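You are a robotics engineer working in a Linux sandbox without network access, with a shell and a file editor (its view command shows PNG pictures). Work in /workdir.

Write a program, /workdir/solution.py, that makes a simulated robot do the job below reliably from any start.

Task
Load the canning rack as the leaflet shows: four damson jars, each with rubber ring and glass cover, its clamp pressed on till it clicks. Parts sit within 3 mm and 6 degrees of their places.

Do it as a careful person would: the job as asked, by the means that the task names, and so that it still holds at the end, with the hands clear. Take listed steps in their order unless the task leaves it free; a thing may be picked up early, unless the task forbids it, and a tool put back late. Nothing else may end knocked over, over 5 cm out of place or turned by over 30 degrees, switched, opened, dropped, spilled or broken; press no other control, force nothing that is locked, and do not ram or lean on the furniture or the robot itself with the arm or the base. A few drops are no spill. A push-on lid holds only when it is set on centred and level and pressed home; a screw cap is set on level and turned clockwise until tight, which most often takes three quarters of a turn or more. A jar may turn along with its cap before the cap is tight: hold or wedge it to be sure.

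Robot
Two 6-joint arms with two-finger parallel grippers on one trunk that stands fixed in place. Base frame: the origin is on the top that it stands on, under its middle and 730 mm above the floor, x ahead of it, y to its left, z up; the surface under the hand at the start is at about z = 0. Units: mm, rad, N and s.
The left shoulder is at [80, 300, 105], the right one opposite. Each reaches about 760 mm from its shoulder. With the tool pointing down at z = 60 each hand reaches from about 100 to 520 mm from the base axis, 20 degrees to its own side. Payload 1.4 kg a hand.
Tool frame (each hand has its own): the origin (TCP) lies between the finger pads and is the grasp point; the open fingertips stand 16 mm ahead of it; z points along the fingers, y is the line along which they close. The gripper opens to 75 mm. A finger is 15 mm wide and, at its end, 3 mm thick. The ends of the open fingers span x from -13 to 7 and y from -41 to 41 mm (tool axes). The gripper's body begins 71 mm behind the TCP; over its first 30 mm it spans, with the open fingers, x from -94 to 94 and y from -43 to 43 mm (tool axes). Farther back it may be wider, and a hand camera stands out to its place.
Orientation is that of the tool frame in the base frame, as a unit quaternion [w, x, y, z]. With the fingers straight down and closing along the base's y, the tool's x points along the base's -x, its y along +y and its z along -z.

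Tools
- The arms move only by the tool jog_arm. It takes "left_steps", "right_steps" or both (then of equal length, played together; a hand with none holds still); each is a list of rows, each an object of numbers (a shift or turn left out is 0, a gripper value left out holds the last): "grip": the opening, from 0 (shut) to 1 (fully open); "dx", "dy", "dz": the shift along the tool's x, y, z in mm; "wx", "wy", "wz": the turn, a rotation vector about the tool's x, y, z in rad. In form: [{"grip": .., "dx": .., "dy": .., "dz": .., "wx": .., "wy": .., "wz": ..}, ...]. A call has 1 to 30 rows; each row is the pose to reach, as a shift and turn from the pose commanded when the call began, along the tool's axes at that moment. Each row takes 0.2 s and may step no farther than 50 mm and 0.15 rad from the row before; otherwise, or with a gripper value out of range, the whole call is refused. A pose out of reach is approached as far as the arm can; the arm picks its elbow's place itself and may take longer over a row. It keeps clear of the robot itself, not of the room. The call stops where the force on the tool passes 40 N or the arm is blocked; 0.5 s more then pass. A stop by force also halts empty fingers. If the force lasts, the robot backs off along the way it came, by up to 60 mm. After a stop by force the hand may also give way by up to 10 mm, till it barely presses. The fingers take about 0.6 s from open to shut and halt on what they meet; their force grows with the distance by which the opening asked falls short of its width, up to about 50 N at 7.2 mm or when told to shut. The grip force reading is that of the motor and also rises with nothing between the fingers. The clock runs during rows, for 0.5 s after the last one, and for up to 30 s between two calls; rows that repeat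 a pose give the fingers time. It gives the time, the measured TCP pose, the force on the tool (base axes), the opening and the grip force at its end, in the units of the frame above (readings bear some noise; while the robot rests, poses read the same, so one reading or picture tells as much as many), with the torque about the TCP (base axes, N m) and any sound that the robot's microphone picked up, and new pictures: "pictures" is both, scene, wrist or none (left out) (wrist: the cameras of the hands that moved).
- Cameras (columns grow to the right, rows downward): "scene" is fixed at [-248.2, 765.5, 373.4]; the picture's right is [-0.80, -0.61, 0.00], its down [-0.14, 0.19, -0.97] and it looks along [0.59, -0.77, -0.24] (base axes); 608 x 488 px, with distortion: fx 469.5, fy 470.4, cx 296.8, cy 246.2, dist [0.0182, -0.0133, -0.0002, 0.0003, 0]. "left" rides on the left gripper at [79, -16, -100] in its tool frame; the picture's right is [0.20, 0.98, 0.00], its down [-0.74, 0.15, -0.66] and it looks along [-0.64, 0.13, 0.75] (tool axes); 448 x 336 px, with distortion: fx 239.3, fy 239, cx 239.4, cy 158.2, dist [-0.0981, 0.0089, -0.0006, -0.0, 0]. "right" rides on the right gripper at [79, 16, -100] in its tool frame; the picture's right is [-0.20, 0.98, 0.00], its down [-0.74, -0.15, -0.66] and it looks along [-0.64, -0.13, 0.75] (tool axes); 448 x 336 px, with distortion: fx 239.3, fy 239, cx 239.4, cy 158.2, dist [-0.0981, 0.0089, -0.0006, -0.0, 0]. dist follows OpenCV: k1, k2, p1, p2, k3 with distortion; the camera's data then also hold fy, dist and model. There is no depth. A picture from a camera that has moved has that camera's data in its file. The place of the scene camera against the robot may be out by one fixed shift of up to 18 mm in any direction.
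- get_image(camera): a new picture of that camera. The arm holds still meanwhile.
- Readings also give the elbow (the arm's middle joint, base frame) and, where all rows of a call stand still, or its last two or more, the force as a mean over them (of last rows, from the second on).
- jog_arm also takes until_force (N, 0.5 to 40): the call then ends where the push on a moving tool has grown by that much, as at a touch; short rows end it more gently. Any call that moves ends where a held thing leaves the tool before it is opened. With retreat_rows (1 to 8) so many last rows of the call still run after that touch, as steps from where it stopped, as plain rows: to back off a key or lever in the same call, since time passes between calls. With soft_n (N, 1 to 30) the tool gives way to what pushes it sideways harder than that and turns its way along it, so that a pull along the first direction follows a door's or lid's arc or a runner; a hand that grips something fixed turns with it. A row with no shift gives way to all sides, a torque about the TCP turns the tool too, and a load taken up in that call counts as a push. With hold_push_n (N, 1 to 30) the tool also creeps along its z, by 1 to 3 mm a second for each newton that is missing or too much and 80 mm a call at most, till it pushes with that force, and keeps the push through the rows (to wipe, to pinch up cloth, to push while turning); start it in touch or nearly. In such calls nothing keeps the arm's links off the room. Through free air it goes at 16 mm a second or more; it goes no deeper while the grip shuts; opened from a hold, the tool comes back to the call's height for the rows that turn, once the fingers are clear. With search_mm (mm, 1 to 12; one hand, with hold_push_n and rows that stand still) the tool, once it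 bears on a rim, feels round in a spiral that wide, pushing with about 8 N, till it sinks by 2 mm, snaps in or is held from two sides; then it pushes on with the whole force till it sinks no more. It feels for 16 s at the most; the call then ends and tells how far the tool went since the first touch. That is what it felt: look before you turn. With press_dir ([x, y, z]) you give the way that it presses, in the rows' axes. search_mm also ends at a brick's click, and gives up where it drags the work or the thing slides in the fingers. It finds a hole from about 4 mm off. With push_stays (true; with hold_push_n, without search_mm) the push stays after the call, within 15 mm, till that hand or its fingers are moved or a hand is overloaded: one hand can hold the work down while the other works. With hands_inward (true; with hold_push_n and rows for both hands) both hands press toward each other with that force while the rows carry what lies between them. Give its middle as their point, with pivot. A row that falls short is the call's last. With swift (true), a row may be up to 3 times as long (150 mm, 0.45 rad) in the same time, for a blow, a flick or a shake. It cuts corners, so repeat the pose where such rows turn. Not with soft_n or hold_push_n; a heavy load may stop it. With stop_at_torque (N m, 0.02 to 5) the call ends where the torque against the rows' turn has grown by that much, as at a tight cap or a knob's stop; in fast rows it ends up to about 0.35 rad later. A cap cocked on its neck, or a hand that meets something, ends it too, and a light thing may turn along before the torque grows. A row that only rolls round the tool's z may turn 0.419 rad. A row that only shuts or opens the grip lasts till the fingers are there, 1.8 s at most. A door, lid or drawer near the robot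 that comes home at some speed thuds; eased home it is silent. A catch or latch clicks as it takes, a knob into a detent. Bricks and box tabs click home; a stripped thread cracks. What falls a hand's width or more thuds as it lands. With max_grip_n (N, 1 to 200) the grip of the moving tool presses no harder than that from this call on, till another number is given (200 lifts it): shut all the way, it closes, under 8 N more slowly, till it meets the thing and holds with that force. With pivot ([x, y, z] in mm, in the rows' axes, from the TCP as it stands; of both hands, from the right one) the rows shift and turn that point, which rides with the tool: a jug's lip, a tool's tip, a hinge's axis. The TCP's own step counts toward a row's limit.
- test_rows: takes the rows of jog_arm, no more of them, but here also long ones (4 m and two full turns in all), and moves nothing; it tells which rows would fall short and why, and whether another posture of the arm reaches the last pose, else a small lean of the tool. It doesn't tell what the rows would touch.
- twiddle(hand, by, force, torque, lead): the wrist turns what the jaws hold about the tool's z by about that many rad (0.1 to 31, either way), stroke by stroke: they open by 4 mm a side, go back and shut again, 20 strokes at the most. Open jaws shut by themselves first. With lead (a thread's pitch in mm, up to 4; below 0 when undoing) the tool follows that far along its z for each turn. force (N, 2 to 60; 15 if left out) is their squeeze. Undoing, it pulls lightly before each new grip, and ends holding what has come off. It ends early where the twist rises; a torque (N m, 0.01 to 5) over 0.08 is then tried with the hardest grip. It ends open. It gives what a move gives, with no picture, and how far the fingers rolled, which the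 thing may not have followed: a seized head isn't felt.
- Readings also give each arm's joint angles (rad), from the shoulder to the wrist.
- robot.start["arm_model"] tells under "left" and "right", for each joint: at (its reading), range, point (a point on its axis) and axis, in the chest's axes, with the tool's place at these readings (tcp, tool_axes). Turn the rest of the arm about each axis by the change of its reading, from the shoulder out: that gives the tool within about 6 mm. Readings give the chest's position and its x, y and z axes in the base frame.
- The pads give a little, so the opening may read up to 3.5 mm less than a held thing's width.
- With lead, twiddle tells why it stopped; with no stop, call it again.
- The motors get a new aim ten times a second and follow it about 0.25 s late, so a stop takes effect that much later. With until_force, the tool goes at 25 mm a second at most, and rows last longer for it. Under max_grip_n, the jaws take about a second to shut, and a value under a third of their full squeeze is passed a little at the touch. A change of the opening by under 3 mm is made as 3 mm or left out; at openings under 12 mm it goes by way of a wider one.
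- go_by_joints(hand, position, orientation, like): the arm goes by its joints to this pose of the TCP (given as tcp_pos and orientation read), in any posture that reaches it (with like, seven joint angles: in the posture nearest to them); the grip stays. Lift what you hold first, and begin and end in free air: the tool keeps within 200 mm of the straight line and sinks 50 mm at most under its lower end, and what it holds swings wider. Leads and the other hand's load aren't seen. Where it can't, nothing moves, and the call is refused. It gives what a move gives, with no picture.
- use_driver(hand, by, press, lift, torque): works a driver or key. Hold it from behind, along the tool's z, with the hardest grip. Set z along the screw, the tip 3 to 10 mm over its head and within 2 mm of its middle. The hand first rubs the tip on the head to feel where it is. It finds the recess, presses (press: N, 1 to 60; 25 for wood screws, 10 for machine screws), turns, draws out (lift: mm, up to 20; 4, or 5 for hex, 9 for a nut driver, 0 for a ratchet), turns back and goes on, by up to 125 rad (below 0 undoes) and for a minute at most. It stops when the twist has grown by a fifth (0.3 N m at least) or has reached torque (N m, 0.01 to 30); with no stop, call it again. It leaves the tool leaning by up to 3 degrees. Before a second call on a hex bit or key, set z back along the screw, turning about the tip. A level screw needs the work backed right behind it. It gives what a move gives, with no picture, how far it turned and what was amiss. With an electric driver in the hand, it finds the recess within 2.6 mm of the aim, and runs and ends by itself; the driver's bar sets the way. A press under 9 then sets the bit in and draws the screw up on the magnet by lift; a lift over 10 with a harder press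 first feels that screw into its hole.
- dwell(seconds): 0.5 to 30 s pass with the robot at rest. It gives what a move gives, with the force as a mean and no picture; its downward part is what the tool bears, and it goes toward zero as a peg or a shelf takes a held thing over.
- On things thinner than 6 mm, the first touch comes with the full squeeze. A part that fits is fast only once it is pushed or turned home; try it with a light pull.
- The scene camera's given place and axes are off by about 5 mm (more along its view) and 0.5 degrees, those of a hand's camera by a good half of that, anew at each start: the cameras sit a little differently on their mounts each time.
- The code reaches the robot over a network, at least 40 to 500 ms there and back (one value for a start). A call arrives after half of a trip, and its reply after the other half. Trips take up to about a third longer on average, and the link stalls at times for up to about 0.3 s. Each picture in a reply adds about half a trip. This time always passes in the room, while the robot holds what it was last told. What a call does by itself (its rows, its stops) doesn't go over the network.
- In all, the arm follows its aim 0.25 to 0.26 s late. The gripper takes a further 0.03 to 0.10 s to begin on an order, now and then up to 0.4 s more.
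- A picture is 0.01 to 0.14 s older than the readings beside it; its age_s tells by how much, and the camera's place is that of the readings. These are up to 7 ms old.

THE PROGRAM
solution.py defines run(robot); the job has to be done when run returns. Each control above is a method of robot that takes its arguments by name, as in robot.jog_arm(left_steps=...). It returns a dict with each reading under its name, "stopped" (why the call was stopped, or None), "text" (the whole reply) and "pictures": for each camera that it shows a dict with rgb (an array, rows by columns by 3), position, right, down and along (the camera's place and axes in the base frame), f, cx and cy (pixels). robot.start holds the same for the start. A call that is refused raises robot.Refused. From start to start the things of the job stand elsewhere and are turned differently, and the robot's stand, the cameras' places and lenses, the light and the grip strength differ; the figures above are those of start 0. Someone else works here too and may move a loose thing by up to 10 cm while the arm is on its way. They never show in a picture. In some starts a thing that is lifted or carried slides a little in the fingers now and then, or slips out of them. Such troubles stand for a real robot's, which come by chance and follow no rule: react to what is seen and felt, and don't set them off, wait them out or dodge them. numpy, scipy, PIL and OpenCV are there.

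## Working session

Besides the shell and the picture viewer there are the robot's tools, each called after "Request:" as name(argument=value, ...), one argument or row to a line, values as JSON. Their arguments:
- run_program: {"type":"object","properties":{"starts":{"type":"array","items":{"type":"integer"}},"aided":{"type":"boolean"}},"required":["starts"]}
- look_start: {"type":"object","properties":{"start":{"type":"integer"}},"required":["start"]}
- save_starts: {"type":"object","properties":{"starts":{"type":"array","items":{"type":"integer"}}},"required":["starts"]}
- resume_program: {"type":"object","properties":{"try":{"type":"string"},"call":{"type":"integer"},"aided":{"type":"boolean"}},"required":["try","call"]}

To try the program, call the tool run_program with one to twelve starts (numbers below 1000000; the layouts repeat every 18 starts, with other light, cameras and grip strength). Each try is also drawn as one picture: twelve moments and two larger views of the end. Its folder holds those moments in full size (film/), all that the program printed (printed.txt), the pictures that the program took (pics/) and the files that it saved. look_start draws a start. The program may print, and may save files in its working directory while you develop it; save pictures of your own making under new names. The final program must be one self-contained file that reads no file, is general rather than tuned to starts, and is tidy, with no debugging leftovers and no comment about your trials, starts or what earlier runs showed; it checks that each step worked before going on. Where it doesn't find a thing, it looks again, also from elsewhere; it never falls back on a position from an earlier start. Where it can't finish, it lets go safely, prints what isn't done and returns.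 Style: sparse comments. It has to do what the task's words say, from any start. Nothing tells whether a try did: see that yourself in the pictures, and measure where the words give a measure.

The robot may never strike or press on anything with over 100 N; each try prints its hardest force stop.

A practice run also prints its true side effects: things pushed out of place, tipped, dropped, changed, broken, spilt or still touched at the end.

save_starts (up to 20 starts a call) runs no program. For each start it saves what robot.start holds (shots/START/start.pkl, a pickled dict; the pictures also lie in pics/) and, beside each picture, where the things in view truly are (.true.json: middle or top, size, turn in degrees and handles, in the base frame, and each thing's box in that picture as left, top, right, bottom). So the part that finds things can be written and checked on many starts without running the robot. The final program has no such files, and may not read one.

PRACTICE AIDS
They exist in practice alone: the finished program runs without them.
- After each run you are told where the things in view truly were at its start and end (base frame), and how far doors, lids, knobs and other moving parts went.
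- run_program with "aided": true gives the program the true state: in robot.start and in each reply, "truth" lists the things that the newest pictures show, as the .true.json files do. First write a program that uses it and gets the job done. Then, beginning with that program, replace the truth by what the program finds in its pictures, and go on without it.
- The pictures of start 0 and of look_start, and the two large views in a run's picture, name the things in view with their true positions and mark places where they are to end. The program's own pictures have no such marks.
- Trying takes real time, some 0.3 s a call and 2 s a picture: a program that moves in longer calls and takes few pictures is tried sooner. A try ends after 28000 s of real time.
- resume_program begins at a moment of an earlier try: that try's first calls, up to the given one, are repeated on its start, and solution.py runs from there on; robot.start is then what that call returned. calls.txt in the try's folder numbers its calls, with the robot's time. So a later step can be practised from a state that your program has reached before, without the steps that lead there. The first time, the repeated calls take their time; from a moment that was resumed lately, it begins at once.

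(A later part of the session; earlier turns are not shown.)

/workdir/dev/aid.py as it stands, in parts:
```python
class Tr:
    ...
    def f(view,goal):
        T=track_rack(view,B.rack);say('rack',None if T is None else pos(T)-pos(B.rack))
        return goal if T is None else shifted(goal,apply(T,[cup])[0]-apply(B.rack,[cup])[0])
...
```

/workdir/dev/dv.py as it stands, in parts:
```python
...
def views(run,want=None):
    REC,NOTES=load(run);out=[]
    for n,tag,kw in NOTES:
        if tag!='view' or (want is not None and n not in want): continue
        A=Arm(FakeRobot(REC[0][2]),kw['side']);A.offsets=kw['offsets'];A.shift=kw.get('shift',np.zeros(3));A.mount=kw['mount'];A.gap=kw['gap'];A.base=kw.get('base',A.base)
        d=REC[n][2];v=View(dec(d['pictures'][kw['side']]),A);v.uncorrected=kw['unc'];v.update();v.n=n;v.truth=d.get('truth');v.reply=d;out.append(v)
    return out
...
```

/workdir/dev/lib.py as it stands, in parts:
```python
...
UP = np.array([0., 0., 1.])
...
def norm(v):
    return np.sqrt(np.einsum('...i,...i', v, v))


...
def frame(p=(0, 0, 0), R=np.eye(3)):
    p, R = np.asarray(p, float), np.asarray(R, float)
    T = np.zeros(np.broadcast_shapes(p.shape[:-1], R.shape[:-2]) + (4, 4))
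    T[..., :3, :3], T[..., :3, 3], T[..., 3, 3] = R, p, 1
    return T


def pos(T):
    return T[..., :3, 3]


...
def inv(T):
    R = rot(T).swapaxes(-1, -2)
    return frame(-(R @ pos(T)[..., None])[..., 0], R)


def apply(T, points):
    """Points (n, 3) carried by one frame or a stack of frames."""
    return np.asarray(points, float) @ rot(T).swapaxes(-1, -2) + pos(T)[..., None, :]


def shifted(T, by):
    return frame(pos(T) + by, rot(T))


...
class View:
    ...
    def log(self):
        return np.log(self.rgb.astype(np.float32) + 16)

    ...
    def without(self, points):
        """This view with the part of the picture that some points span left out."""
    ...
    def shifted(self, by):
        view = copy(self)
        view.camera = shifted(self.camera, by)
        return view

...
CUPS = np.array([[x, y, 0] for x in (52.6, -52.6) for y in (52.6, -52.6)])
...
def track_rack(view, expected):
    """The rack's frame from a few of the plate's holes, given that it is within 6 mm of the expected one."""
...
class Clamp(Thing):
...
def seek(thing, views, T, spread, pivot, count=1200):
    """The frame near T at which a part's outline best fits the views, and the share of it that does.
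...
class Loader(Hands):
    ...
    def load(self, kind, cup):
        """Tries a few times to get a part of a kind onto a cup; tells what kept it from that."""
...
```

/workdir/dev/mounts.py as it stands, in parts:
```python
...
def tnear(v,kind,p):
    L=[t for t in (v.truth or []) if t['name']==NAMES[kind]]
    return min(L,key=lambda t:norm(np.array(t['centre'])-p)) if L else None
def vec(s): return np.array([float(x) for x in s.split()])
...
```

```bash
cd /workdir && python3 - <<'E'
import pickle,glob,re,numpy as np
for d in sorted(glob.glob('runs/03[13]_start*')):
    try: R,N=pickle.load(open(d+'/log.pkl','rb'))
    except Exception: continue
    for i,(n,kw,r) in enumerate(R):
        if r.get('stopped') and 'until_force' not in kw:
            side='left' if 'left_steps' in kw else 'right';st=kw[side+'_steps']
            P=np.array([[s.get(k,0) for k in('dx','dy','dz')] for s in st]);sp=np.linalg.norm(np.diff(np.r_[[[0,0,0]],P],axis=0),axis=1).max()
            print(d[5:],i,len(st),'step %.0f'%sp,np.round(r[side+'_tcp_pos']),'gap',r[side+'_finger_gap'],r['stopped'][:110])
    print(d[5:],'calls',len(R),'t',R[-1][2]['time_s'] if 'time_s' in R[-1][2] else '', 'pics',sum(n=='get_image' for n,_,_ in R))
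E
```

```text
031_start0 calls 1323 t 2508.7 pics 370
031_start1 calls 1142 t 2239.5 pics 288
031_start3 657 3 step 0 [392. -97.  37.] gap 54.7 stopped in row 3 (right hand): the held thing left the tool; the commanded pose is now the measured one
031_start3 calls 1635 t 4249.2 pics 459
031_start4 calls 1280 t 2519.8 pics 298
031_start5 calls 2684 t 4906.9 pics 816
031_start7 calls 1197 t 2537.2 pics 286
033_start39 calls 1868 t 3885.6 pics 468
033_start41 calls 1337 t 2644.7 pics 360
033_start42 calls 1280 t 2395.5 pics 292
033_start44 calls 1134 t 2261.9 pics 317
033_start45 calls 1341 t 2882.3 pics 349
033_start46 228 6 step 11 [399.  16. 100.] gap 50.5 stopped in row 6 (right hand): the held thing left the tool; the commanded pose is now the measured one
033_start46 547 16 step 7 [ 296. -395.   35.] gap 55.0 stopped in row 1 (right hand): the held thing left the tool; the commanded pose is now the measured one
033_start46 calls 1329 t 2965.3 pics 309
033_start47 calls 1268 t 2359.2 pics 389
033_start48 1814 7 step 32 [403.  -2.  36.] gap 62.8 stopped in row 7 (right hand): the force on the tool passed its limit at 61 N (the readings are from after the
033_start48 2441 7 step 34 [411.  17.  65.] gap 13.0 stopped in row 4 (left hand): the force on the tool passed its limit at 40 N (the readings are from after the 
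033_start48 calls 2591 t 5657.3 pics 714
033_start50 528 9 step 7 [ 393. -249.   42.] gap 56.4 stopped in row 9 (right hand): the held thing left the tool; the commanded pose is now the measured one
033_start50 calls 1370 t 2538.6 pics 355
033_start51 calls 1366 t 2698.1 pics 371
033_start52 288 3 step 0 [ 292. -485.   34.] gap 54.7 stopped in row 3 (right hand): the held thing left the tool; the commanded pose is now the measured one
033_start52 calls 1197 t 2250.8 pics 286
033_start53 280 21 step 34 [347.  -8. 267.] gap 0.0 stopped in row 7 (right hand): the held thing left the tool; the commanded pose is now the measured one
033_start53 887 19 step 34 [416. 200. 121.] gap 22.7 stopped in row 5 (left hand): the held thing left the tool; the commanded pose is now the measured one
033_start53 1642 7 step 28 [414. -36.  66.] gap 13.0 stopped in row 5 (left hand): the force on the tool passed its limit at 40 N (the readings are from after the 
033_start53 1822 7 step 32 [379. -70.  37.] gap 64.1 stopped in row 7 (right hand): the force on the tool passed its limit at 63 N (the readings are from after the
033_start53 1846 7 step 33 [397. -56.  35.] gap 64.1 stopped in row 7 (right hand): the force on the tool passed its limit at 46 N (the readings are from after the
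033_start53 2297 7 step 33 [ 402. -161.   60.] gap 62.8 stopped in row 4 (right hand): the force on the tool passed its limit at 40 N (the readings are from after the
033_start53 2301 7 step 36 [ 377. -165.   35.] gap 63.2 stopped in row 7 (right hand): the force on the tool passed its limit at 82 N (the readings are from after the
033_start53 2734 7 step 35 [ 378. -164.   35.] gap 62.8 stopped in row 7 (right hand): the force on the tool passed its limit at 92 N (the readings are from after the
033_start53 calls 3329 t 5944.7 pics 912
```

```bash
cd /workdir && cat > dev/final.py <<'E'
"""final.py RUNNO: last known truth of the parts on each cup, against the cup's middle"""
import pickle,glob,sys,numpy as np
Z={'damson jar':53,'rubber sealing ring':83,'glass jar cover':90,'spring clamp':88}
for d in sorted(sum([glob.glob(f'runs/{r}_start*') for r in sys.argv[1:]],[])):
    try: R,N=pickle.load(open(d+'/log.pkl','rb'))
    except Exception: continue
    rk=[t for n,k,r in R for t in r.get('truth') or [] if t['name']=='canning rack']
    if not rk: continue
    c0=np.array(rk[0]['centre'])[:2];moved=np.abs(np.array(rk[-1]['centre'])[:2]-c0).max();s=''
    for x in (52.6,-52.6):
      for y in (52.6,-52.6):
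        p=c0+[x,y];row=None
        for n,k,r in R[::-1]:
            L={t['name']:t for t in r.get('truth') or [] if t['name'] in Z and np.linalg.norm(np.array(t['centre'])[:2]-p)<20}
            if len(L)==4 or (L and row is None): row=L
            if len(L)==4: break
        s+=' | '+' '.join('--' if n not in (row or {}) else '%.1f'%np.linalg.norm(np.r_[np.array(row[n]['centre'])[:2]-p,row[n]['centre'][2]-Z[n]])+('t%d'%row[n]['tilt'] if row[n]['tilt']>1 else '') for n in Z)
    print(d[5:],c0,rk[0]['yaw'],moved,s)
E
python3 dev/final.py 031 033
```

```text
031_start1 [327. -50.] -90.0 0.0  | 0.7 1.6 1.6 0.7 | 0.6 0.6 0.6 0.6 | 0.8 0.7 0.7 0.8 | 2.3 2.3 3.1 2.3
031_start5 [377.   0.] -90.0 0.0  | 1.7 2.6 2.6 1.7 | 0.7 1.5 75.2t5 78.7t17 | 1.6 1.7 -- -- | 0.8 0.8 -- --
031_start7 [ 377. -100.] -90.0 0.0  | 0.7 0.7 1.7 0.7 | 1.6 0.7 1.6 1.6 | 0.7 1.5 1.5 0.7 | 0.7 1.5 1.5 0.7
033_start41 [377.   0.] -90.0 0.0  | 2.3 2.3 2.3 2.3 | 1.7 3.1 3.6 1.7 | 0.7 0.7 1.5 0.7 | 0.7 0.7 1.6 0.7
033_start42 [ 377. -100.] -90.0 0.0  | 0.7 0.8 2.6 0.7 | 1.7 2.7 2.7 1.7 | 1.6 1.6 1.6 1.6 | 0.7 0.7 0.7 0.7
033_start44 [327. -50.] -90.0 0.0  | 1.6 1.6 2.1 1.6 | 0.6 1.5 1.5 0.6 | 0.7 0.7 1.7 0.7 | 0.6 0.6 0.6 0.6
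033_start47 [ 377. -200.] -90.0 0.0  | 0.7 0.6 1.5 0.7 | 0.8 0.7 1.7 0.8 | 0.6 1.5 1.5 0.6 | 1.7 -- -- --
033_start48 [377.  50.] -90.0 0.0  | 1.6 1.6 1.7 1.6 | 77.0 77.0 77.1 77.0 | 0.7 2.1 2.1 0.7 | 0.7 1.7 1.5 0.7
033_start50 [377.  50.] -90.0 0.0  | 0.6 0.7 1.5 0.6 | 0.7 0.6 1.5 0.7 | 1.7 1.7 1.7 1.7 | 1.7 1.6 0.8 1.7
033_start51 [377.   0.] -90.0 0.0  | 1.6 1.6 2.6 1.6 | 0.7 1.5 0.6 0.7 | 0.6 1.5 1.5 0.6 | 1.7 0.8 0.7 1.7
033_start53 [ 377. -100.] -90.0 1.0  | 74.1 74.1 74.0 74.1 | -- -- -- 51.1t12 | 1.5 2.1 2.1 1.5 | 2.4 2.4 2.4 2.4
```

```bash
cd /workdir && cat > /tmp/k.py <<'E'
import sys;sys.path.insert(0,'/workdir/dev')
from mounts import *
S={}
for d in sorted(glob.glob('/workdir/runs/03[13]_start*')):
    run=d.split('/')[-1]
    if run in('031_start5','033_start53','033_start48','033_start39'): continue
    R,N=load(run)
    rk=[t for n,k,r in R for t in r.get('truth') or [] if t['name']=='canning rack']
    rack=[pickle.loads(k['data'])['rack'] for m,t,k in N if t=='state'][0]
    c0=np.array(rk[0]['centre'])[:2] if rk else np.array([377 if rack[0,3]>350 else 327,np.round(rack[1,3]/50)*50])
    seen=set()
    for l in open(d+'/out.txt'):
        m=re.match(r'\[(\d+)\] check (\w+) \[([^\]]*)\] (\S+) (\S+) TRUE \[([^\]]*)\] t(\S+)',l)
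        if not m: continue
        c=np.array(eval(m[6]),float);s=vec(m[3]);k=np.argmin(norm(c0+CUPS[:,:2]-c[:2]));p=c0+CUPS[k,:2]
        J=[np.array(x['centre']) for x in R[int(m[1])][2]['truth'] if x['name']=='damson jar']
        if float(m[7])>1 or not J: seen.add((m[2],k));continue
        j=min(J,key=lambda q:norm((q-c)[:2]))
        S.setdefault(m[2]+('+sq' if (m[2],k) in seen else ''),[]).append(np.r_[j[:2]-p,c[:2]-p,s[:2]-(c[:2]-p),c[:2]-j[:2]])
for k,r in S.items():
    r=np.array(r);f=lambda a:f'mean {a.mean(0)} sd {a.std(0)} max {norm(a).max():.1f}'
    print(k,len(r),'\n  jar',f(r[:,:2]),'| part',f(r[:,2:4]),'\n  meas err',f(r[:,4:6]),'| on jar',f(r[:,6:]))
E
python3 /tmp/k.py
```

```text
jar 56 
  jar mean [0.3  0.05] sd [0.96 0.73] max 2.3 | part mean [0.3  0.05] sd [0.96 0.73] max 2.3 
  meas err mean [-0.18 -0.03] sd [0.72 0.54] max 1.8 | on jar mean [0. 0.] sd [0. 0.] max 0.0
ring 39 
  jar mean [0.42 0.32] sd [1.01 0.67] max 2.7 | part mean [0.45 0.3 ] sd [0.9  0.76] max 2.7 
  meas err mean [-0.01 -0.03] sd [0.42 0.42] max 0.9 | on jar mean [ 0.03 -0.03] sd [0.58 0.53] max 1.4
ring+sq 17 
  jar mean [ 0.15 -0.05] sd [0.66 0.66] max 2.3 | part mean [0.33 0.13] sd [0.75 0.64] max 1.7 
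  meas err mean [-0.12 -0.04] sd [0.47 0.4 ] max 1.0 | on jar mean [0.18 0.18] sd [0.62 0.38] max 1.4
cover 54 
  jar mean [0.43 0.01] sd [0.93 0.7 ] max 2.7 | part mean [ 0.74 -0.06] sd [1.12 0.92] max 2.7 
  meas err mean [-0.04  0.02] sd [0.33 0.39] max 0.9 | on jar mean [ 0.31 -0.07] sd [0.69 0.63] max 1.4
clamp 53 
  jar mean [-0.28 -0.01] sd [0.86 0.88] max 2.3 | part mean [-0.28 -0.01] sd [0.86 0.88] max 2.3 
  meas err mean [-0.05 -0.01] sd [0.52 0.46] max 1.3 | on jar mean [0. 0.] sd [0. 0.] max 0.0
```

```bash
cd /workdir && cat > /tmp/l.py <<'E'
import sys;sys.path.insert(0,'/workdir/dev')
from mounts import *
S={}
for d in sorted(glob.glob('/workdir/runs/03[13]_start*')):
    run=d.split('/')[-1]
    if run in('031_start5','033_start53','033_start48','033_start39'): continue
    R,N=load(run)
    rk=[t for n,k,r in R for t in r.get('truth') or [] if t['name']=='canning rack']
    st=pickle.loads([k['data'] for m,t,k in N if t=='state'][0]);rack=st['rack']
    c0=np.array(rk[0]['centre'])[:2] if rk else np.array([377 if rack[0,3]>350 else 327,np.round(rack[1,3]/50)*50])
    for l in open(d+'/out.txt'):
        m=re.match(r'\[(\d+)\] check clamp',l)
        if not m: continue
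        n=int(m[1]);F=[kw for k,t,kw in N if t=='fit' and k==n];V=views(run,{f['n'] for f in F});C=F[0]['T']
        k=np.argmin(norm(c0+CUPS[:,:2]-C[:2,3]));p=c0+CUPS[k,:2];seat=rack@frame(CUPS[k]);W=[]
        for v in V:
            T=track_rack(v,rack);g=shifted(seat,77*UP)
            if T is not None: v=v.shifted(pos(g)-pos(T@inv(rack)@g))
            W.append(v)
        for name,K in (('cover',Cover),('ring',Ring)):
            t=tnear(V[-1],name,np.r_[p,88])
            if not t: continue
            goal=shifted(seat,K.seat*UP);th=K(goal)
            for tag,X in (('',W),(' masked',[v.without(apply(C,Clamp.corners)) for v in W])):
                T,share=seek(th,X,goal,[2.5,2.5,.5,1,1,0],pos(goal),400)
                S.setdefault(name+tag,[]).append(np.r_[pos(T)[:2]-pos(goal)[:2]-(t['centre'][:2]-p),share,norm((pos(T)-pos(goal))[:2])])
for k,r in S.items():
    r=np.array(r);print(k,len(r),'mean',r.mean(0),'sd',r.std(0),'max',norm(r[:,:2]).max().round(1),'share',np.percentile(r[:,2],[0,5,50]),'size',np.sort(r[:,3])[-8:])
E
python3 /tmp/l.py
```

```text
cover 53 mean [-0.01  0.11  0.55  1.39] sd [0.39 0.45 0.06 0.64] max 1.1 share [0.33 0.43 0.55] size [2.02 2.11 2.17 2.31 2.45 2.56 2.66 3.11]
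cover masked 53 mean [-0.01  0.13  0.7   1.38] sd [0.38 0.48 0.09 0.66] max 1.2 share [0.43 0.57 0.71] size [2.03 2.18 2.31 2.37 2.47 2.57 2.58 3.16]
ring 53 mean [-0.25 -0.03  0.34  1.37] sd [0.48 0.56 0.04 0.6 ] max 1.6 share [0.25 0.28 0.33] size [2.03 2.22 2.25 2.28 2.36 2.51 2.62 2.64]
ring masked 53 mean [-0.26  0.02  0.48  1.34] sd [0.49 0.5  0.07 0.59] max 1.6 share [0.36 0.38 0.48] size [2.09 2.17 2.22 2.23 2.37 2.45 2.52 2.68]
```

```bash
cd /workdir && wc -l src/*.py && cat src/a_kin.py src/b_arm.py
```

```text
  194 src/a_kin.py
  250 src/b_arm.py
  216 src/c_view.py
  147 src/d_rack.py
  133 src/e_room.py
  259 src/f_things.py
  173 src/g_bench.py
  176 src/h_find.py
  102 src/h_plan.py
  234 src/i_hands.py
  234 src/j_job.py
    9 src/z_run.py
 2127 total
"""Loads the canning rack: four jars, then their rings, covers and clamps."""
import re
from copy import copy
from functools import lru_cache
from itertools import combinations, product

import cv2
import numpy as np
from scipy import ndimage
from scipy.optimize import least_squares, linear_sum_assignment
from scipy.spatial.transform import Rotation

UP = np.array([0., 0., 1.])
DOWN = np.diag([-1., 1., -1.])


class Trouble(Exception):
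    """A step did not work out."""


class Missing(Trouble):
    """A part is not where it was thought to be."""


class Moved(Trouble):
    """A part was found, but lies too differently for the plan."""


# ---------------------------------------------------------------- geometry

def norm(v):
    return np.sqrt(np.einsum('...i,...i', v, v))


def unit(v):
    v = np.asarray(v, float)
    return v / np.maximum(norm(v), 1e-9)[..., None]


def turn(vec):
    vec = np.asarray(vec, float)
    return Rotation.from_rotvec(vec.reshape(-1, 3)).as_matrix().reshape(vec.shape + (3,))


def turn_vec(R):
    return Rotation.from_matrix(R.reshape(-1, 3, 3)).as_rotvec().reshape(R.shape[:-1])


def about(axis, angle):
    angle = np.asarray(angle, float)
    i, j = (axis + 1) % 3, (axis + 2) % 3
    R = np.zeros(angle.shape + (3, 3))
    R[..., axis, axis] = 1
    R[..., i, i] = R[..., j, j] = np.cos(angle)
    R[..., j, i] = np.sin(angle)
    R[..., i, j] = -R[..., j, i]
    return R


def frame(p=(0, 0, 0), R=np.eye(3)):
    p, R = np.asarray(p, float), np.asarray(R, float)
    T = np.zeros(np.broadcast_shapes(p.shape[:-1], R.shape[:-2]) + (4, 4))
    T[..., :3, :3], T[..., :3, 3], T[..., 3, 3] = R, p, 1
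    return T


def pos(T):
    return T[..., :3, 3]


def rot(T):
    return T[..., :3, :3]


def inv(T):
    R = rot(T).swapaxes(-1, -2)
    return frame(-(R @ pos(T)[..., None])[..., 0], R)


def apply(T, points):
    """Points (n, 3) carried by one frame or a stack of frames."""
    return np.asarray(points, float) @ rot(T).swapaxes(-1, -2) + pos(T)[..., None, :]


def shifted(T, by):
    return frame(pos(T) + by, rot(T))


def blend(A, B, u):
    u = np.asarray(u, float)[..., None]
    return frame(pos(A) + u * (pos(B) - pos(A)), turn(u * turn_vec(rot(B) @ rot(A).T)) @ rot(A))


def angle_between(a, b):
    return np.degrees(np.arccos(np.clip(np.sum(unit(a) * unit(b), -1), -1, 1)))


def aligning(a, b):
    """The smallest rotation that takes direction a to direction b."""
    return turn(unit(np.cross(a, b)) * np.radians(angle_between(a, b))[..., None])


def wrap(angle, period=2 * np.pi):
    return (angle + period / 2) % period - period / 2


def circle(radius, z=0., n=48):
    t = np.arange(n) * 2 * np.pi / n
    return np.c_[radius * np.cos(t), radius * np.sin(t), np.full(n, float(z))]


def tool_axes(yaw, pitch=0., roll=0.):
    """Fingers leaning by pitch towards the heading yaw, then rolled (degrees)."""
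    return about(2, np.radians(yaw)) @ about(1, -np.radians(pitch)) @ DOWN @ about(2, np.radians(roll))


# -------------------------------------------------------------- kinematics
# Six right-handed joint angles, all zero with the upper arm up and the tool down.

UPPER_ARM = np.array([0., 0., 264.])
FOREARM = np.array([245., 0., 60.])
WRIST = np.array([0., 0., -74.])
HAND = np.array([-44., 0., -166.3])
JOINT_LOW = np.array([-2.45, -1.45, -1.48, -3.0, -1.46, -2.0])
JOINT_HIGH = np.array([2.45, 1.95, 1.42, -.075, 1.46, 2.0])


def links(base, a):
    """Places of shoulder, elbow, wrist pitch joint and wrist centre, and the tool's frame."""
    R = rot(base) @ about(2, a[..., 0])
    shoulder = pos(base) + 20 * R[..., 0]
    elbow = shoulder + R @ about(1, a[..., 1]) @ UPPER_ARM
    pitch = elbow + R @ about(1, a[..., 1] + a[..., 2]) @ FOREARM
    R = R @ about(1, a[..., 1] + a[..., 2] + a[..., 3])
    centre = pitch + R @ WRIST
    ahead = R[..., 0]
    R = R @ about(0, a[..., 4]) @ about(2, a[..., 5])
    return shoulder, elbow, pitch, centre, ahead, frame(centre + R @ HAND, R @ DOWN)


def forward(base, a):
    return links(base, a)[-1]


def inverse(base, T):
    """Joint angles for tool frames; NaN where they are out of reach."""
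    T = inv(base) @ T
    M = rot(T) @ DOWN
    w = pos(T) - M @ HAND
    swing = np.arctan2(w[..., 1], w[..., 0])
    N = about(2, -swing) @ M
    pitch = np.arctan2(N[..., 0, 2], N[..., 2, 2])
    x = norm(w[..., :2]) - 20 - WRIST[2] * np.sin(pitch)
    z = w[..., 2] - WRIST[2] * np.cos(pitch)
    upper, fore, d = norm(UPPER_ARM), norm(FOREARM), np.hypot(x, z)
    with np.errstate(invalid='ignore'):
        lean = np.arctan2(x, z) - np.arccos((upper ** 2 + d ** 2 - fore ** 2) / (2 * upper * d))
    dip = np.arctan2(FOREARM[2], FOREARM[0]) - np.arctan2(z - upper * np.cos(lean), x - upper * np.sin(lean))
    return np.stack([swing, lean, dip - lean, pitch - dip, -np.arcsin(np.clip(N[..., 1, 2], -1, 1)),
                     np.arctan2(N[..., 1, 0], N[..., 1, 1])], -1)


def joint_lines(base, a):
    shoulder, elbow, pitch, centre, ahead, T = links(base, a)
    side = (rot(base) @ about(2, a[..., 0]))[..., 1]
    zero = np.zeros_like(side)
    return (np.stack([zero + pos(base), shoulder, elbow, pitch, centre, centre], -2),
            np.stack([zero + base[:3, 2], side, side, side, ahead, -rot(T)[..., 2]], -2), T)


def jacobian(base, a, point):
    points, axes, _ = joint_lines(base, a)
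    return np.cross(axes, point - points).T


def shifting(base, a, shift):
    """The turns of the joints, within a limit, that shift the tool a little without turning it."""
    points, axes, T = joint_lines(base, np.nan_to_num(a))
    J = np.concatenate([np.cross(axes, pos(T)[..., None, :] - points) / 1000, axes], -1)
    d = np.linalg.solve(J @ J.swapaxes(-1, -2) + 1e-4 * np.eye(6), J[..., :3] @ shift[:, None] / 1000)[..., 0]
    return d / np.maximum(1, np.abs(d).max(-1, keepdims=True) / .15)


def gravity_torque(base, a, load=0.):
    """Rough weight torque on each joint (N m), with a load in kg."""
    points, axes, T = joint_lines(base, a)
    p = [points[..., i, :] for i in range(6)]
    masses = [(1, 1.47, (p[1] + p[2]) / 2), (2, .98, (p[2] + p[3]) / 2), (3, .47, .3 * p[3] + .7 * p[4]),
              (4, .4, p[4] + rot(T) @ [0, 0, 20.]), (5, .7, p[4] + rot(T) @ [-10, 0, 80.]), (5, load, pos(T))]
    total = 0
    for last, mass, at in masses:
        arm = np.cross(at[..., None, :] - points, [0, 0, -9.81e-3 * mass])
        total = total + np.sum(arm * axes, -1) * (np.arange(6) <= last)
    return total


# ------------------------------------------------------------------- an arm

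FRICTION_LAG = np.radians([.3, .95, .85, .9, .7, .75])
GEAR_PLAY = np.radians([.17, 0, 0, .06, .1, .13])
SAG = np.radians([0, .03, .01, .3, .6, 3.])
SERVO_STIFFNESS = np.array([80., 80., 80., 10., 10., 10.])
OPENING = 75.
TOUCH = 11.


class Arm:
    """One arm. Poses and angles here are the true ones, as far as the calibration tells."""

    def __init__(self, robot, side):
        self.robot, self.side = robot, side
        self.sign = 1 if side == 'left' else -1
        self.base = self.nominal_base = frame([60., 300. * self.sign, 105.])
        self.offsets, self.shift = np.zeros(6), np.zeros(3)
        s = self.sign
        axes = np.array([[.204 * s, .979, 0], [-.739, .154 * s, -.656], [-.643, .133 * s, .754]]).T
        self.nominal_mount = frame([78.8, -16.3 * s, -100.2], Rotation.from_matrix(axes).as_matrix())
        self.mount = self.nominal_mount
        self.home = inverse(self.base, frame([398, 294 * s, 122], DOWN))
        self.parked = np.radians([60. * s, -8, -8, -30, 0, 0])
        self.barred, self.shunned, self.aim = np.zeros((0, 6)), [], None
        self.held, self.tint = None, np.zeros(3)
        self.play = np.zeros(6)
        self.read = self.view = None
        self.sounds, self.stop = '', None
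        self.take(robot.start)
        self.command = self.read.copy()
        self.doubt = 1.

    def take(self, reply):
        key = self.side + '_'
        q, s = reply[key + 'joint angles'], self.sign
        a = np.array([-s * q[0], q[1], q[3] - np.pi / 2, q[4] - np.pi / 2, s * (q[5] - np.pi / 2), s * q[6]])
        p = pos(forward(self.nominal_base, a))
        J = jacobian(self.nominal_base, a, p)
        a += J.T @ np.linalg.solve(J @ J.T + 300. ** 2 * np.eye(3), reply[key + 'tcp_pos'] - p)
        if self.read is not None:
            self.play = np.clip(self.play - (a - self.read), -GEAR_PLAY, GEAR_PLAY)
        self.read = a
        self.gap = reply[key + 'finger_gap']
        self.force, self.torque = (np.array(reply[key + name], float) for name in ('force', 'wrist_torque'))
        self.sounds += ' '.join(re.findall(r'heard:.*', reply['text']))

    def bend(self, a):
        return SAG * gravity_torque(self.base, a, self.held.mass if self.held else 0.)

    @property
    def uncorrected(self):
        return self.read + self.play + self.bend(self.read)

    def error(self, reading):
        return self.offsets + shifting(self.base, reading, self.shift)

    @property
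    def angles(self):
        return self.uncorrected + self.error(self.uncorrected)

    @property
    def pose(self):
        return forward(self.base, self.angles)

    def reading(self, a, rounds=1):
        r = a - self.error(a - self.offsets)
        for _ in range(rounds - 1):
            r = .3 * r + .7 * (a - self.error(r))
        return r

    def to_read(self, a):
        r = self.reading(a, 8)
        return r - self.bend(r)

    def room(self, a):
        """How far (rad) the nearest joint is from its end; negative out of range."""
        room, there = np.full(a.shape[:-1], -1.), ~np.isnan(a).any(-1)
        r = self.reading(a[there])
        room[there] = np.minimum(r - JOINT_LOW, JOINT_HIGH - r).min(-1)
        return room

    def solve(self, T):
        return inverse(self.base, T)

    def line(self, start, goal):
        n = 2 + int(max(norm(pos(goal) - pos(start)) / 6, norm(turn_vec(rot(goal) @ rot(start).T)) / .04))
        return self.solve(blend(start, goal, np.linspace(0, 1, n)))

    def send(self, commands, grip=None, **options):
        """Play joint commands as rows; tells whether all of them ran."""
        commands = np.clip(np.atleast_2d(commands), JOINT_LOW - .03, JOINT_HIGH + .03)
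        chain = [self.command]
        for c in commands:
            step = inv(forward(self.base, chain[-1])) @ forward(self.base, c)
            n = 1 + int(max(norm(pos(step)) / 46, norm(turn_vec(rot(step))) / .14))
            chain += list(np.linspace(chain[-1], c, n + 1)[1:])
        for first in range(1, len(chain), 30):
            part = np.array(chain[first:first + 30])
            steps = inv(forward(self.base, self.command)) @ forward(self.base, part)
            rows = [dict(zip(('dx', 'dy', 'dz', 'wx', 'wy', 'wz'), row))
                    for row in np.c_[pos(steps), turn_vec(rot(steps))].tolist()]
            if grip is not None:
                rows[0]['grip'] = float(np.clip(grip / OPENING, 0, 1))
            reply = self.robot.jog_arm(**{self.side + '_steps': rows}, **options)
            self.take(reply)
            self.stop = reply['stopped']
            if self.stop or 'out of reach' in reply['text']:
                if 'would meet' in reply['text']:
                    self.barred = np.r_[self.barred, [self.angles + .17 * unit(part[-1] - self.read)]]
                way = np.linspace(np.r_[[self.command], part[:-1]], part, 12).reshape(-1, 6)
                here = pos(forward(self.base, self.read))
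                self.command = way[np.argmin(norm(pos(forward(self.base, way)) - here))]
                if not self.stop or 'the measured one' in self.stop or norm(pos(forward(self.base, self.command)) - here) > 20:
                    self.command = self.read.copy()
                self.doubt = 1.
                if self.held:
                    self.take(self.robot.dwell(seconds=1.))
                    self.check_hold()
                return False
            self.command = part[-1]
            self.check_hold()
        return True

    def check_hold(self):
        thing = self.held
        if thing and self.gap < thing.width - 2.5 - thing.width / 10:
            thing.T = self.pose @ inv(thing.hold)
            self.held = thing.hold = None
            raise Missing(f'the {thing.name} slipped out')

    def drive(self, targets, hold=1, touching=False, **options):
        """Follow joint readings, leading each joint by its friction."""
        at, lead, run = self.read.copy(), np.zeros(6), np.zeros(6)
        start, commands = at.copy(), []
        for target in targets:
            move = target - at
            going = np.abs(move) > 1e-3
            run = np.where(going, np.where(move * run > 0, run, 0) + move, run)
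            lead = np.where(going, np.sign(move), lead)
            at = np.where(going, target, at)
            commands.append(at + lead * FRICTION_LAG)
        done = self.send(commands + commands[-1:] * hold, **options)
        if done and not touching and norm(self.force) < TOUCH:
            miss = self.read - at
            sliding = (np.abs(run) > .015) | ((lead != 0) & (np.abs(self.read - start) > .002) & (miss * lead > 0))
            stuck = (lead != 0) & (miss * lead < 0)
            self.command = self.command + np.where(sliding | stuck, max(self.doubt, .6) * miss, 0)
            self.doubt *= .7
        return done

    def follow(self, path, speed=35., **options):
        """Along true joint angles, easing in and out; speed in mm a row."""
        path = np.r_[[self.angles], path]
        T = forward(self.base, path)
        spin = norm(turn_vec(rot(T[1:]) @ rot(T[:-1]).swapaxes(-1, -2)))
        swing = np.abs(np.diff(path, axis=0)).max(1)
        along = np.r_[0, np.cumsum(np.maximum(norm(np.diff(pos(T), axis=0)), 280 * np.maximum(spin, swing)) + 1e-6)]
        n = int(along[-1] / speed) + 1
        weights = np.r_[.5, np.ones(n - 1), .5, .2] if n > 1 else np.array([.7, .3])
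        marks = np.cumsum(weights) / weights.sum() * along[-1]
        targets = np.stack([np.interp(marks, along, path[:, j]) for j in range(6)], 1)
        targets = self.to_read(targets)
        targets[-1] += GEAR_PLAY * np.sign(targets[-1] - targets[max(len(targets) - 3, 0)])
        return self.drive(targets, **options)

    def straight(self, goal, speed=20., **options):
        path = self.line(self.pose, goal)[1:]
        if np.any(self.room(path) < -.06):
            raise Trouble('out of reach')
        return self.follow(path, speed, **options)

    def settle(self, goal, point=(0, 0, 0), across=.8, height=1.5, tilt=1.2, tries=9):
        """Nudge the joints until a point of the tool is where the goal has it."""
        target = apply(goal, [point])[0]
        whole = self.solve(goal)
        for k in range(tries):
            T = self.pose
            error = target - apply(T, [point])[0]
            off = np.degrees(norm(turn_vec(rot(goal) @ rot(T).T)))
            if norm(error[:2]) < across and abs(error[2]) < height and off < tilt + .15 * k:
                return True
            if norm(self.force) > TOUCH:
                break
            if (off > tilt + .15 * k or norm(error) > 6) and not np.isnan(whole).any():
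                move = whole - self.angles
                move *= np.abs(move) > np.radians([.12, .15, .2, .3, .3, .4])
            else:
                J = jacobian(self.base, self.angles, target)
                move, best = None, np.inf
                scale = np.array([1, 1, across / height])
                for n in (1, 2, 3):
                    for joints in map(list, combinations(range(5), n)):
                        d = np.linalg.lstsq(J[:, joints] * scale[:, None], error * scale, rcond=None)[0]
                        jitter = .003 * norm(J[:, joints].T * scale)
                        cost = (norm((J[:, joints] @ d - error) * scale) ** 2 + jitter @ jitter
                                + 3000 * np.sum((d - np.nan_to_num(whole - self.angles)[joints]) ** 2)
                                - 3000 * np.sum(np.nan_to_num(whole - self.angles)[joints] ** 2))
                        if cost < best:
                            move, best = np.zeros(6), cost
                            move[joints] = d
            self.nudge(move)
        return False

    def nudge(self, move, **options):
        slack = np.where(np.abs(move) > 1e-3, self.play + GEAR_PLAY * np.sign(move), 0)
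        return self.drive([self.read + move + slack], **options)

    def above(self, goal, rise):
        """The pose from which the shoulder alone lowers the tool by about rise onto the goal."""
        a = self.solve(goal)
        if np.isnan(a).any():
            raise Trouble('out of reach')
        a[1] -= rise / max(norm(jacobian(self.base, a, pos(goal))[:, 1]), 150)
        return forward(self.base, a)

    def sink(self, depth, **options):
        """Down by the shoulder alone, which keeps the other joints' friction out of it."""
        lever = max(norm(jacobian(self.base, self.angles, pos(self.pose))[:, 1]), 150)
        steps = np.linspace(0, depth / lever, 2 + int(abs(depth) / 4))[1:]
        return self.drive(self.read + np.outer(steps, np.eye(6)[1]), **options)

    def press(self, point, newtons):
        """Presses down at a point, each joint aiming as far ahead as its share of the load will bend it."""
        torque = -jacobian(self.base, self.angles, point)[2] / 1000
        lag = FRICTION_LAG * np.tanh(torque / .02)
        self.send([self.read + lag + force * torque / SERVO_STIFFNESS for force in newtons])

    def ease(self):
        """Takes the push off whatever the hand bears on."""
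        for _ in range(5):
            if norm(self.force) > 8:
                _, axes, T = joint_lines(self.base, self.angles)
                load = self.force @ jacobian(self.base, self.angles, pos(T)) / 1000 + axes @ self.torque
                self.send([self.command + .7 * load / SERVO_STIFFNESS] * 2)

    def grip(self, gap, squeeze=200):
        reply = self.robot.jog_arm(**{self.side + '_steps': [{'grip': float(np.clip(gap / OPENING, 0, 1))}] * 3},
                                   max_grip_n=squeeze)
        self.take(reply)
        return self.gap

    def look(self):
        reply = self.robot.get_image(camera=self.side)
        if self.side + '_joint angles' in reply:
            self.take(reply)
        self.view = View(reply['pictures'][self.side], self)
        return self.view
```

```bash
cd /workdir && cat src/i_hands.py
```

```text
# ------------------------------------------------------- taking and placing

SLIDE = (6, 0, 7, 0, 12, 0)


def in_hand(thing, view):
    """The hold as the camera shows it, and how well that fits."""
    start, pivot, axes = view.tool @ inv(thing.hold), apply(view.tool, [[0, 0, 10]])[0], np.kron(np.eye(2), rot(view.tool))
    firm, slid = (seek(thing, [view], start, axes * slack, pivot) for slack in (thing.slack, np.maximum(thing.slack, SLIDE)))
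    T, share = slid if slid[1] > firm[1] + .14 else firm
    if slid[1] > firm[1] + .14: say('SLID', firm[1], slid[1])
    return inv(T) @ view.tool, share


class Hands(Planner):
    def hover(self, arm, tool, space, rise):
        """Brings the hand to a pose over a tool frame, no higher than it can reach."""
        for part in (1, .85, .7):
            over = shifted(tool, part * rise * way_out(tool))
            a = arm.solve(over)
            if arm.room(a) > -.02 and space.clearance(a) > 0:
                self.park(self.other(arm))
                try:
                    self.travel(arm, a, space)
                finally:
                    arm.aim = tool
                arm.settle(over, across=2.5, height=3, tilt=2, tries=2)
                return over
        arm.shunned.append(tool)
        raise Trouble('no room for the hand')

    def depth_in(self, thing, tool):
        """How far the open fingers have to rise to clear a part."""
        up = way_out(tool)
        tips = apply(tool, [[x, 0, FINGERTIP] for x in (-6.5, 6.5)])
        return (apply(thing.T, thing.corners) @ up).max() - (tips @ up).min()

    def approach(self, arm, thing, tool, gap):
        """Brings open fingers to a tool frame at a part, going by a look from just above."""
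        hold = inv(thing.T) @ tool
        if abs(arm.gap - gap) > 3:
            arm.grip(gap)
        depth = min(self.depth_in(thing, tool), thing.high - thing.low + 8)
        self.hover(arm, tool, self.space(arm), depth + 20)
        view = arm.look()
        T, share = seek(thing, [view], thing.T, self.doubt(thing, 3), thing.middle)
        say('locate', thing.name, share, 'moved', pos(T) - pos(thing.T), 'to', pos(T))
        note('fit', n=view.n, kind=thing.name, T=T)
        if share < thing.sure:
            raise Missing(f'the {thing.name} is not there')
        change, thing.T = inv(thing.T) @ T, T
        tool = T @ hold
        if norm(pos(change)) > 5 or norm(turn_vec(rot(change))) > .15 or np.isinf(self.effort(arm, tool[None], gap, [thing], 2)):
            raise Moved(f'the {thing.name} lies otherwise')
        self.descend(arm, tool, depth)
        return tool, depth

    def descend(self, arm, tool, depth):
        for left in (depth + 3, depth / 2, 0):
            goal = shifted(tool, left * way_out(tool))
            free = arm.straight(goal, 10)
            if free:
                arm.settle(goal, (0, 0, 10), across=.9, height=1.2 if left == 0 else 2.5, tilt=1.5, tries=6)
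            if not free or (norm(arm.force) > TOUCH and norm(pos(goal) - pos(arm.pose)) > 2.5):
                say('blocked', left, pos(goal) - pos(arm.pose), arm.force, arm.torque)
                raise Trouble('the hand met something')
        arm.ease()

    def take(self, arm, thing, k, tool):
        """Takes a part up by one of its holds."""
        tool, depth = self.approach(arm, thing, tool, thing.holds.gaps[k])
        if isinstance(thing, Ring) and thing.T[2, 3] - self.floor(thing.middle) < 2 and thing.level:
            arm.sink(3.5, touching=True)
            arm.ease()
            tool = shifted(tool, UP * (pos(arm.pose) - pos(tool)))
        off = inv(tool) @ arm.pose
        thing.width = thing.holds.widths[k]
        arm.grip(0, thing.squeeze)
        say('shut', arm.gap, 'off', pos(off), np.degrees(turn_vec(rot(off))), TRUTH(thing, arm))
        if abs(arm.gap - thing.width) > 2.5 + thing.width / 20:
            self.let_go(arm, thing.holds.gaps[k], depth + 15)
            raise Missing(f'the fingers missed the {thing.name}')
        thing.hold = inv(thing.T) @ tool @ frame(pos(off) * [1, 0, 1], about(1, turn_vec(rot(off))[1]))
        arm.held = thing
        arm.straight(shifted(arm.pose, 25 * way_out(tool)), 10)

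    def let_go(self, arm, gap, rise):
        arm.ease()
        if arm.held:
            arm.held.hold = arm.held = None
        if abs(arm.gap - gap) > 1:
            arm.grip(gap)
        if rise:
            self.rise(arm, rise)

    def rise(self, arm, height):
        for part in (1, .6, .3):
            goal = shifted(arm.pose, part * height * way_out(arm.pose))
            if np.all(arm.room(arm.line(arm.pose, goal)[1:]) > -.05):
                return arm.straight(goal, 10)

    def setting(self, arm, thing, goal, near=None):
        """The tool frame that sets a held part at its goal, if need be with the part a little askew."""
        for askew in (0, 2, 4, 7, 10):
            leans = moved(goal, np.c_[np.zeros((8, 3)), circle(askew, 0, 8)], pos(goal))[:8 if askew else 1]
            tools = (leans[:, None] @ (thing.turns if near is None else thing.fine_turns) @ thing.hold).reshape(-1, 4, 4)
            change = 0 if near is None else norm(turn_vec(rot(tools) @ rot(near).T))
            if near is not None:
                tools, change = tools[np.argsort(change)[:150]], np.sort(change)[:150]
            cost = self.effort(arm, tools, arm.gap + 8, [thing], 3) + 8 * change
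            if cost.min() < np.inf:
                return tools[cost.argmin()]
        raise Trouble(f'the {thing.name} lies awkwardly in the hand')

    def as_seen(self, view, goal):
        """A frame on the rack, corrected by where a view has the rack."""
        T = track_rack(view, self.rack)
        return goal if T is None else shifted(goal, pos(T @ inv(self.rack) @ goal) - pos(goal))

    def put(self, arm, thing, goal, on_rack=False):
        """Lowers a held part onto a frame; tells whether it got down."""
        sunk = thing.sunk if on_rack else 0.
        tool = self.setting(arm, thing, goal)
        for _ in range(3):
            self.hover(arm, tool, self.space(arm, [thing], held=held_balls(thing)), sunk + 22)
            view = arm.look()
            seen, share = in_hand(thing, view)
            off = inv(thing.hold) @ seen
            say('in hand', share, pos(off), np.degrees(turn_vec(rot(off))), 'gap', arm.gap, 'at', (view.tool @ inv(seen) @ np.r_[thing.centre, 1])[:3], TRUTH(thing, arm))
            note('fit', n=view.n, kind=thing.name, T=view.tool @ inv(seen))
            if share > thing.sure:
                thing.hold = seen
            hidden = apply(view.tool @ inv(thing.hold), thing.corners)
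            aimed = self.as_seen(view.without(hidden), goal) if on_rack else goal
            before, tool = tool, self.setting(arm, thing, aimed, tool)
            if norm(turn_vec(rot(tool) @ rot(before).T)) < .08 and norm(pos(tool) - pos(before)) < 8:
                break
        foot = apply(inv(thing.hold), [[0, 0, thing.low]])[0]
        entry = shifted(tool, [0, 0, sunk])
        start = arm.above(entry, 4.5)
        arm.straight(shifted(start, [0, 0, 2]), 8)
        ok = arm.settle(start, foot, across=.5, height=1.5, tilt=1.5, tries=12)
        say('entry', ok, apply(arm.pose, [foot])[0] - apply(start, [foot])[0], 'want', pos(aimed), TRUTH(thing, arm, 1))
        if norm(arm.force) < TOUCH:
            arm.sink((apply(arm.pose, [foot]) - apply(entry, [foot]))[0, 2] + 2.5, touching=True)
        if sunk and norm(arm.force) < TOUCH:
            arm.straight(shifted(tool, [0, 0, -2.5]), 6, touching=True)
        say('down', apply(arm.pose, [foot])[0] - apply(tool, [foot])[0], arm.force, TRUTH(thing, arm, 1))
        thing.T = tool @ inv(thing.hold)
        return (apply(arm.pose, [foot]) - apply(tool, [foot]))[0, 2] < (thing.standoff if on_rack else 7.5)

    def release(self, arm):
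        self.let_go(arm, min(arm.gap + (6 if arm.gap < 8 else 14), OPENING), self.depth_in(arm.held, arm.pose) + 20)

    def unseat(self, ring, goal):
        """Tips a ring over its stand's boss, which leaves no room for a finger inside it."""
        choices = []
        for arm, k, flip, lean in product(self.arms, range(4), (0, 180), (-15, 0, 15)):
            axes = rot(self.rack) @ about(2, k * np.pi / 2)
            R = axes @ tool_axes(0, lean, flip)
            tool = frame(ring.middle - 8.5 * R[:, 2], R)
            tipped, leaning = (frame(ring.middle + axes @ [0, -10.3, lift], axes @ about(0, np.radians(tilt)))
                               for lift, tilt in ((5, 15), (0, 28)))
            tipped = tipped @ inv(frame(ring.middle, axes)) @ tool
            leaning = leaning @ frame(-ring.centre)
            cost = self.effort(arm, np.array([tool, tipped]), OPENING, [ring]).sum()
            if cost < np.inf:
                first, last = self.ways(arm, ring, np.array([leaning, goal]))[0]
                cost += np.min(first + np.minimum(last, 2 * RELAY_COST))
            choices.append((cost, arm, tool, tipped, leaning, axes[:, 1]))
        cost, arm, tool, tipped, leaning, raised = min(choices, key=lambda c: c[0])
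        say('unseat', cost, arm.side, raised)
        if np.isinf(cost):
            raise Trouble('no way to take the ring')
        before = ring.middle
        self.approach(arm, ring, tool, OPENING)
        arm.grip(55, 6)
        tipped = shifted(tipped, pos(arm.pose) - pos(tool))
        arm.straight(shifted(tipped, 10.3 * raised), 6)
        arm.settle(shifted(tipped, 10.3 * raised), (0, 0, 8.5), across=2.5, height=1.2, tilt=2.5, tries=2)
        say('tipped', arm.gap, TRUTH(ring, arm, 1))
        arm.straight(tipped, 2, touching=True)
        say('shifted', arm.gap, pos(arm.pose) - pos(tipped), TRUTH(ring, arm, 1))
        self.let_go(arm, OPENING, 30)
        ring.T = shifted(leaning, ring.middle - before)
        if not self.inspect(ring):
            raise Missing('the ring is not there')

    def fetch(self, thing, goal, direct=True):
        """Gets a part into a hand that can set it at its goal, putting it down on the way if no one hold will do.

        If it is not to go there directly, it is left where it is first put down."""
        for _ in range(12):
            try:
                if thing.on_stand:
                    self.unseat(thing, goal)
                    continue
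                arm, k, tool, stop = self.plan(thing, goal, direct)
                say('---', thing.name, thing.middle, arm.side, 'hold', k, 'lean', angle_between(tool[:3, 2], -UP), 'stop', None if stop is None else (pos(stop), angle_between(stop[:3, 2], UP)))
                self.take(arm, thing, k, tool)
            except Moved:
                continue
            if stop is None:
                return arm
            if not self.put(arm, thing, stop):
                self.fixtures.append(Solid(frame(pos(stop) * [1, 1, 0]), 0, 35, 25))
                raise Trouble(f'something is in the way of the {thing.name}')
            self.release(arm)
            if isinstance(thing, Ring) and not self.inspect(thing):
                raise Missing('the ring is not there')
            if not direct:
                return None
        raise Trouble(f'the {thing.name} did not get there')

    def set_aside(self, arm):
        """Puts down what a hand still holds, on a free place if it can."""
        thing = arm.held
        self.rise(arm, 30)
        rests = [thing.resting(place, R) for place in self.free_places(thing) for R in thing.rests]
        costs = [self.effort(arm, rest @ thing.turns @ thing.hold, arm.gap + 14, [thing]).min() for rest in rests]
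        for k in [k for k in np.argsort(costs)[:3] if costs[k] < np.inf]:
            try:
                if self.put(arm, thing, rests[k]):
                    return self.release(arm)
                arm.ease()
                self.rise(arm, 30)
            except Trouble:
                if not arm.held:
                    raise
        arm.sink(min(arm.pose[2, 3], 150), until_force=10.)
        thing.T = arm.pose @ inv(thing.hold)
        self.release(arm)
```

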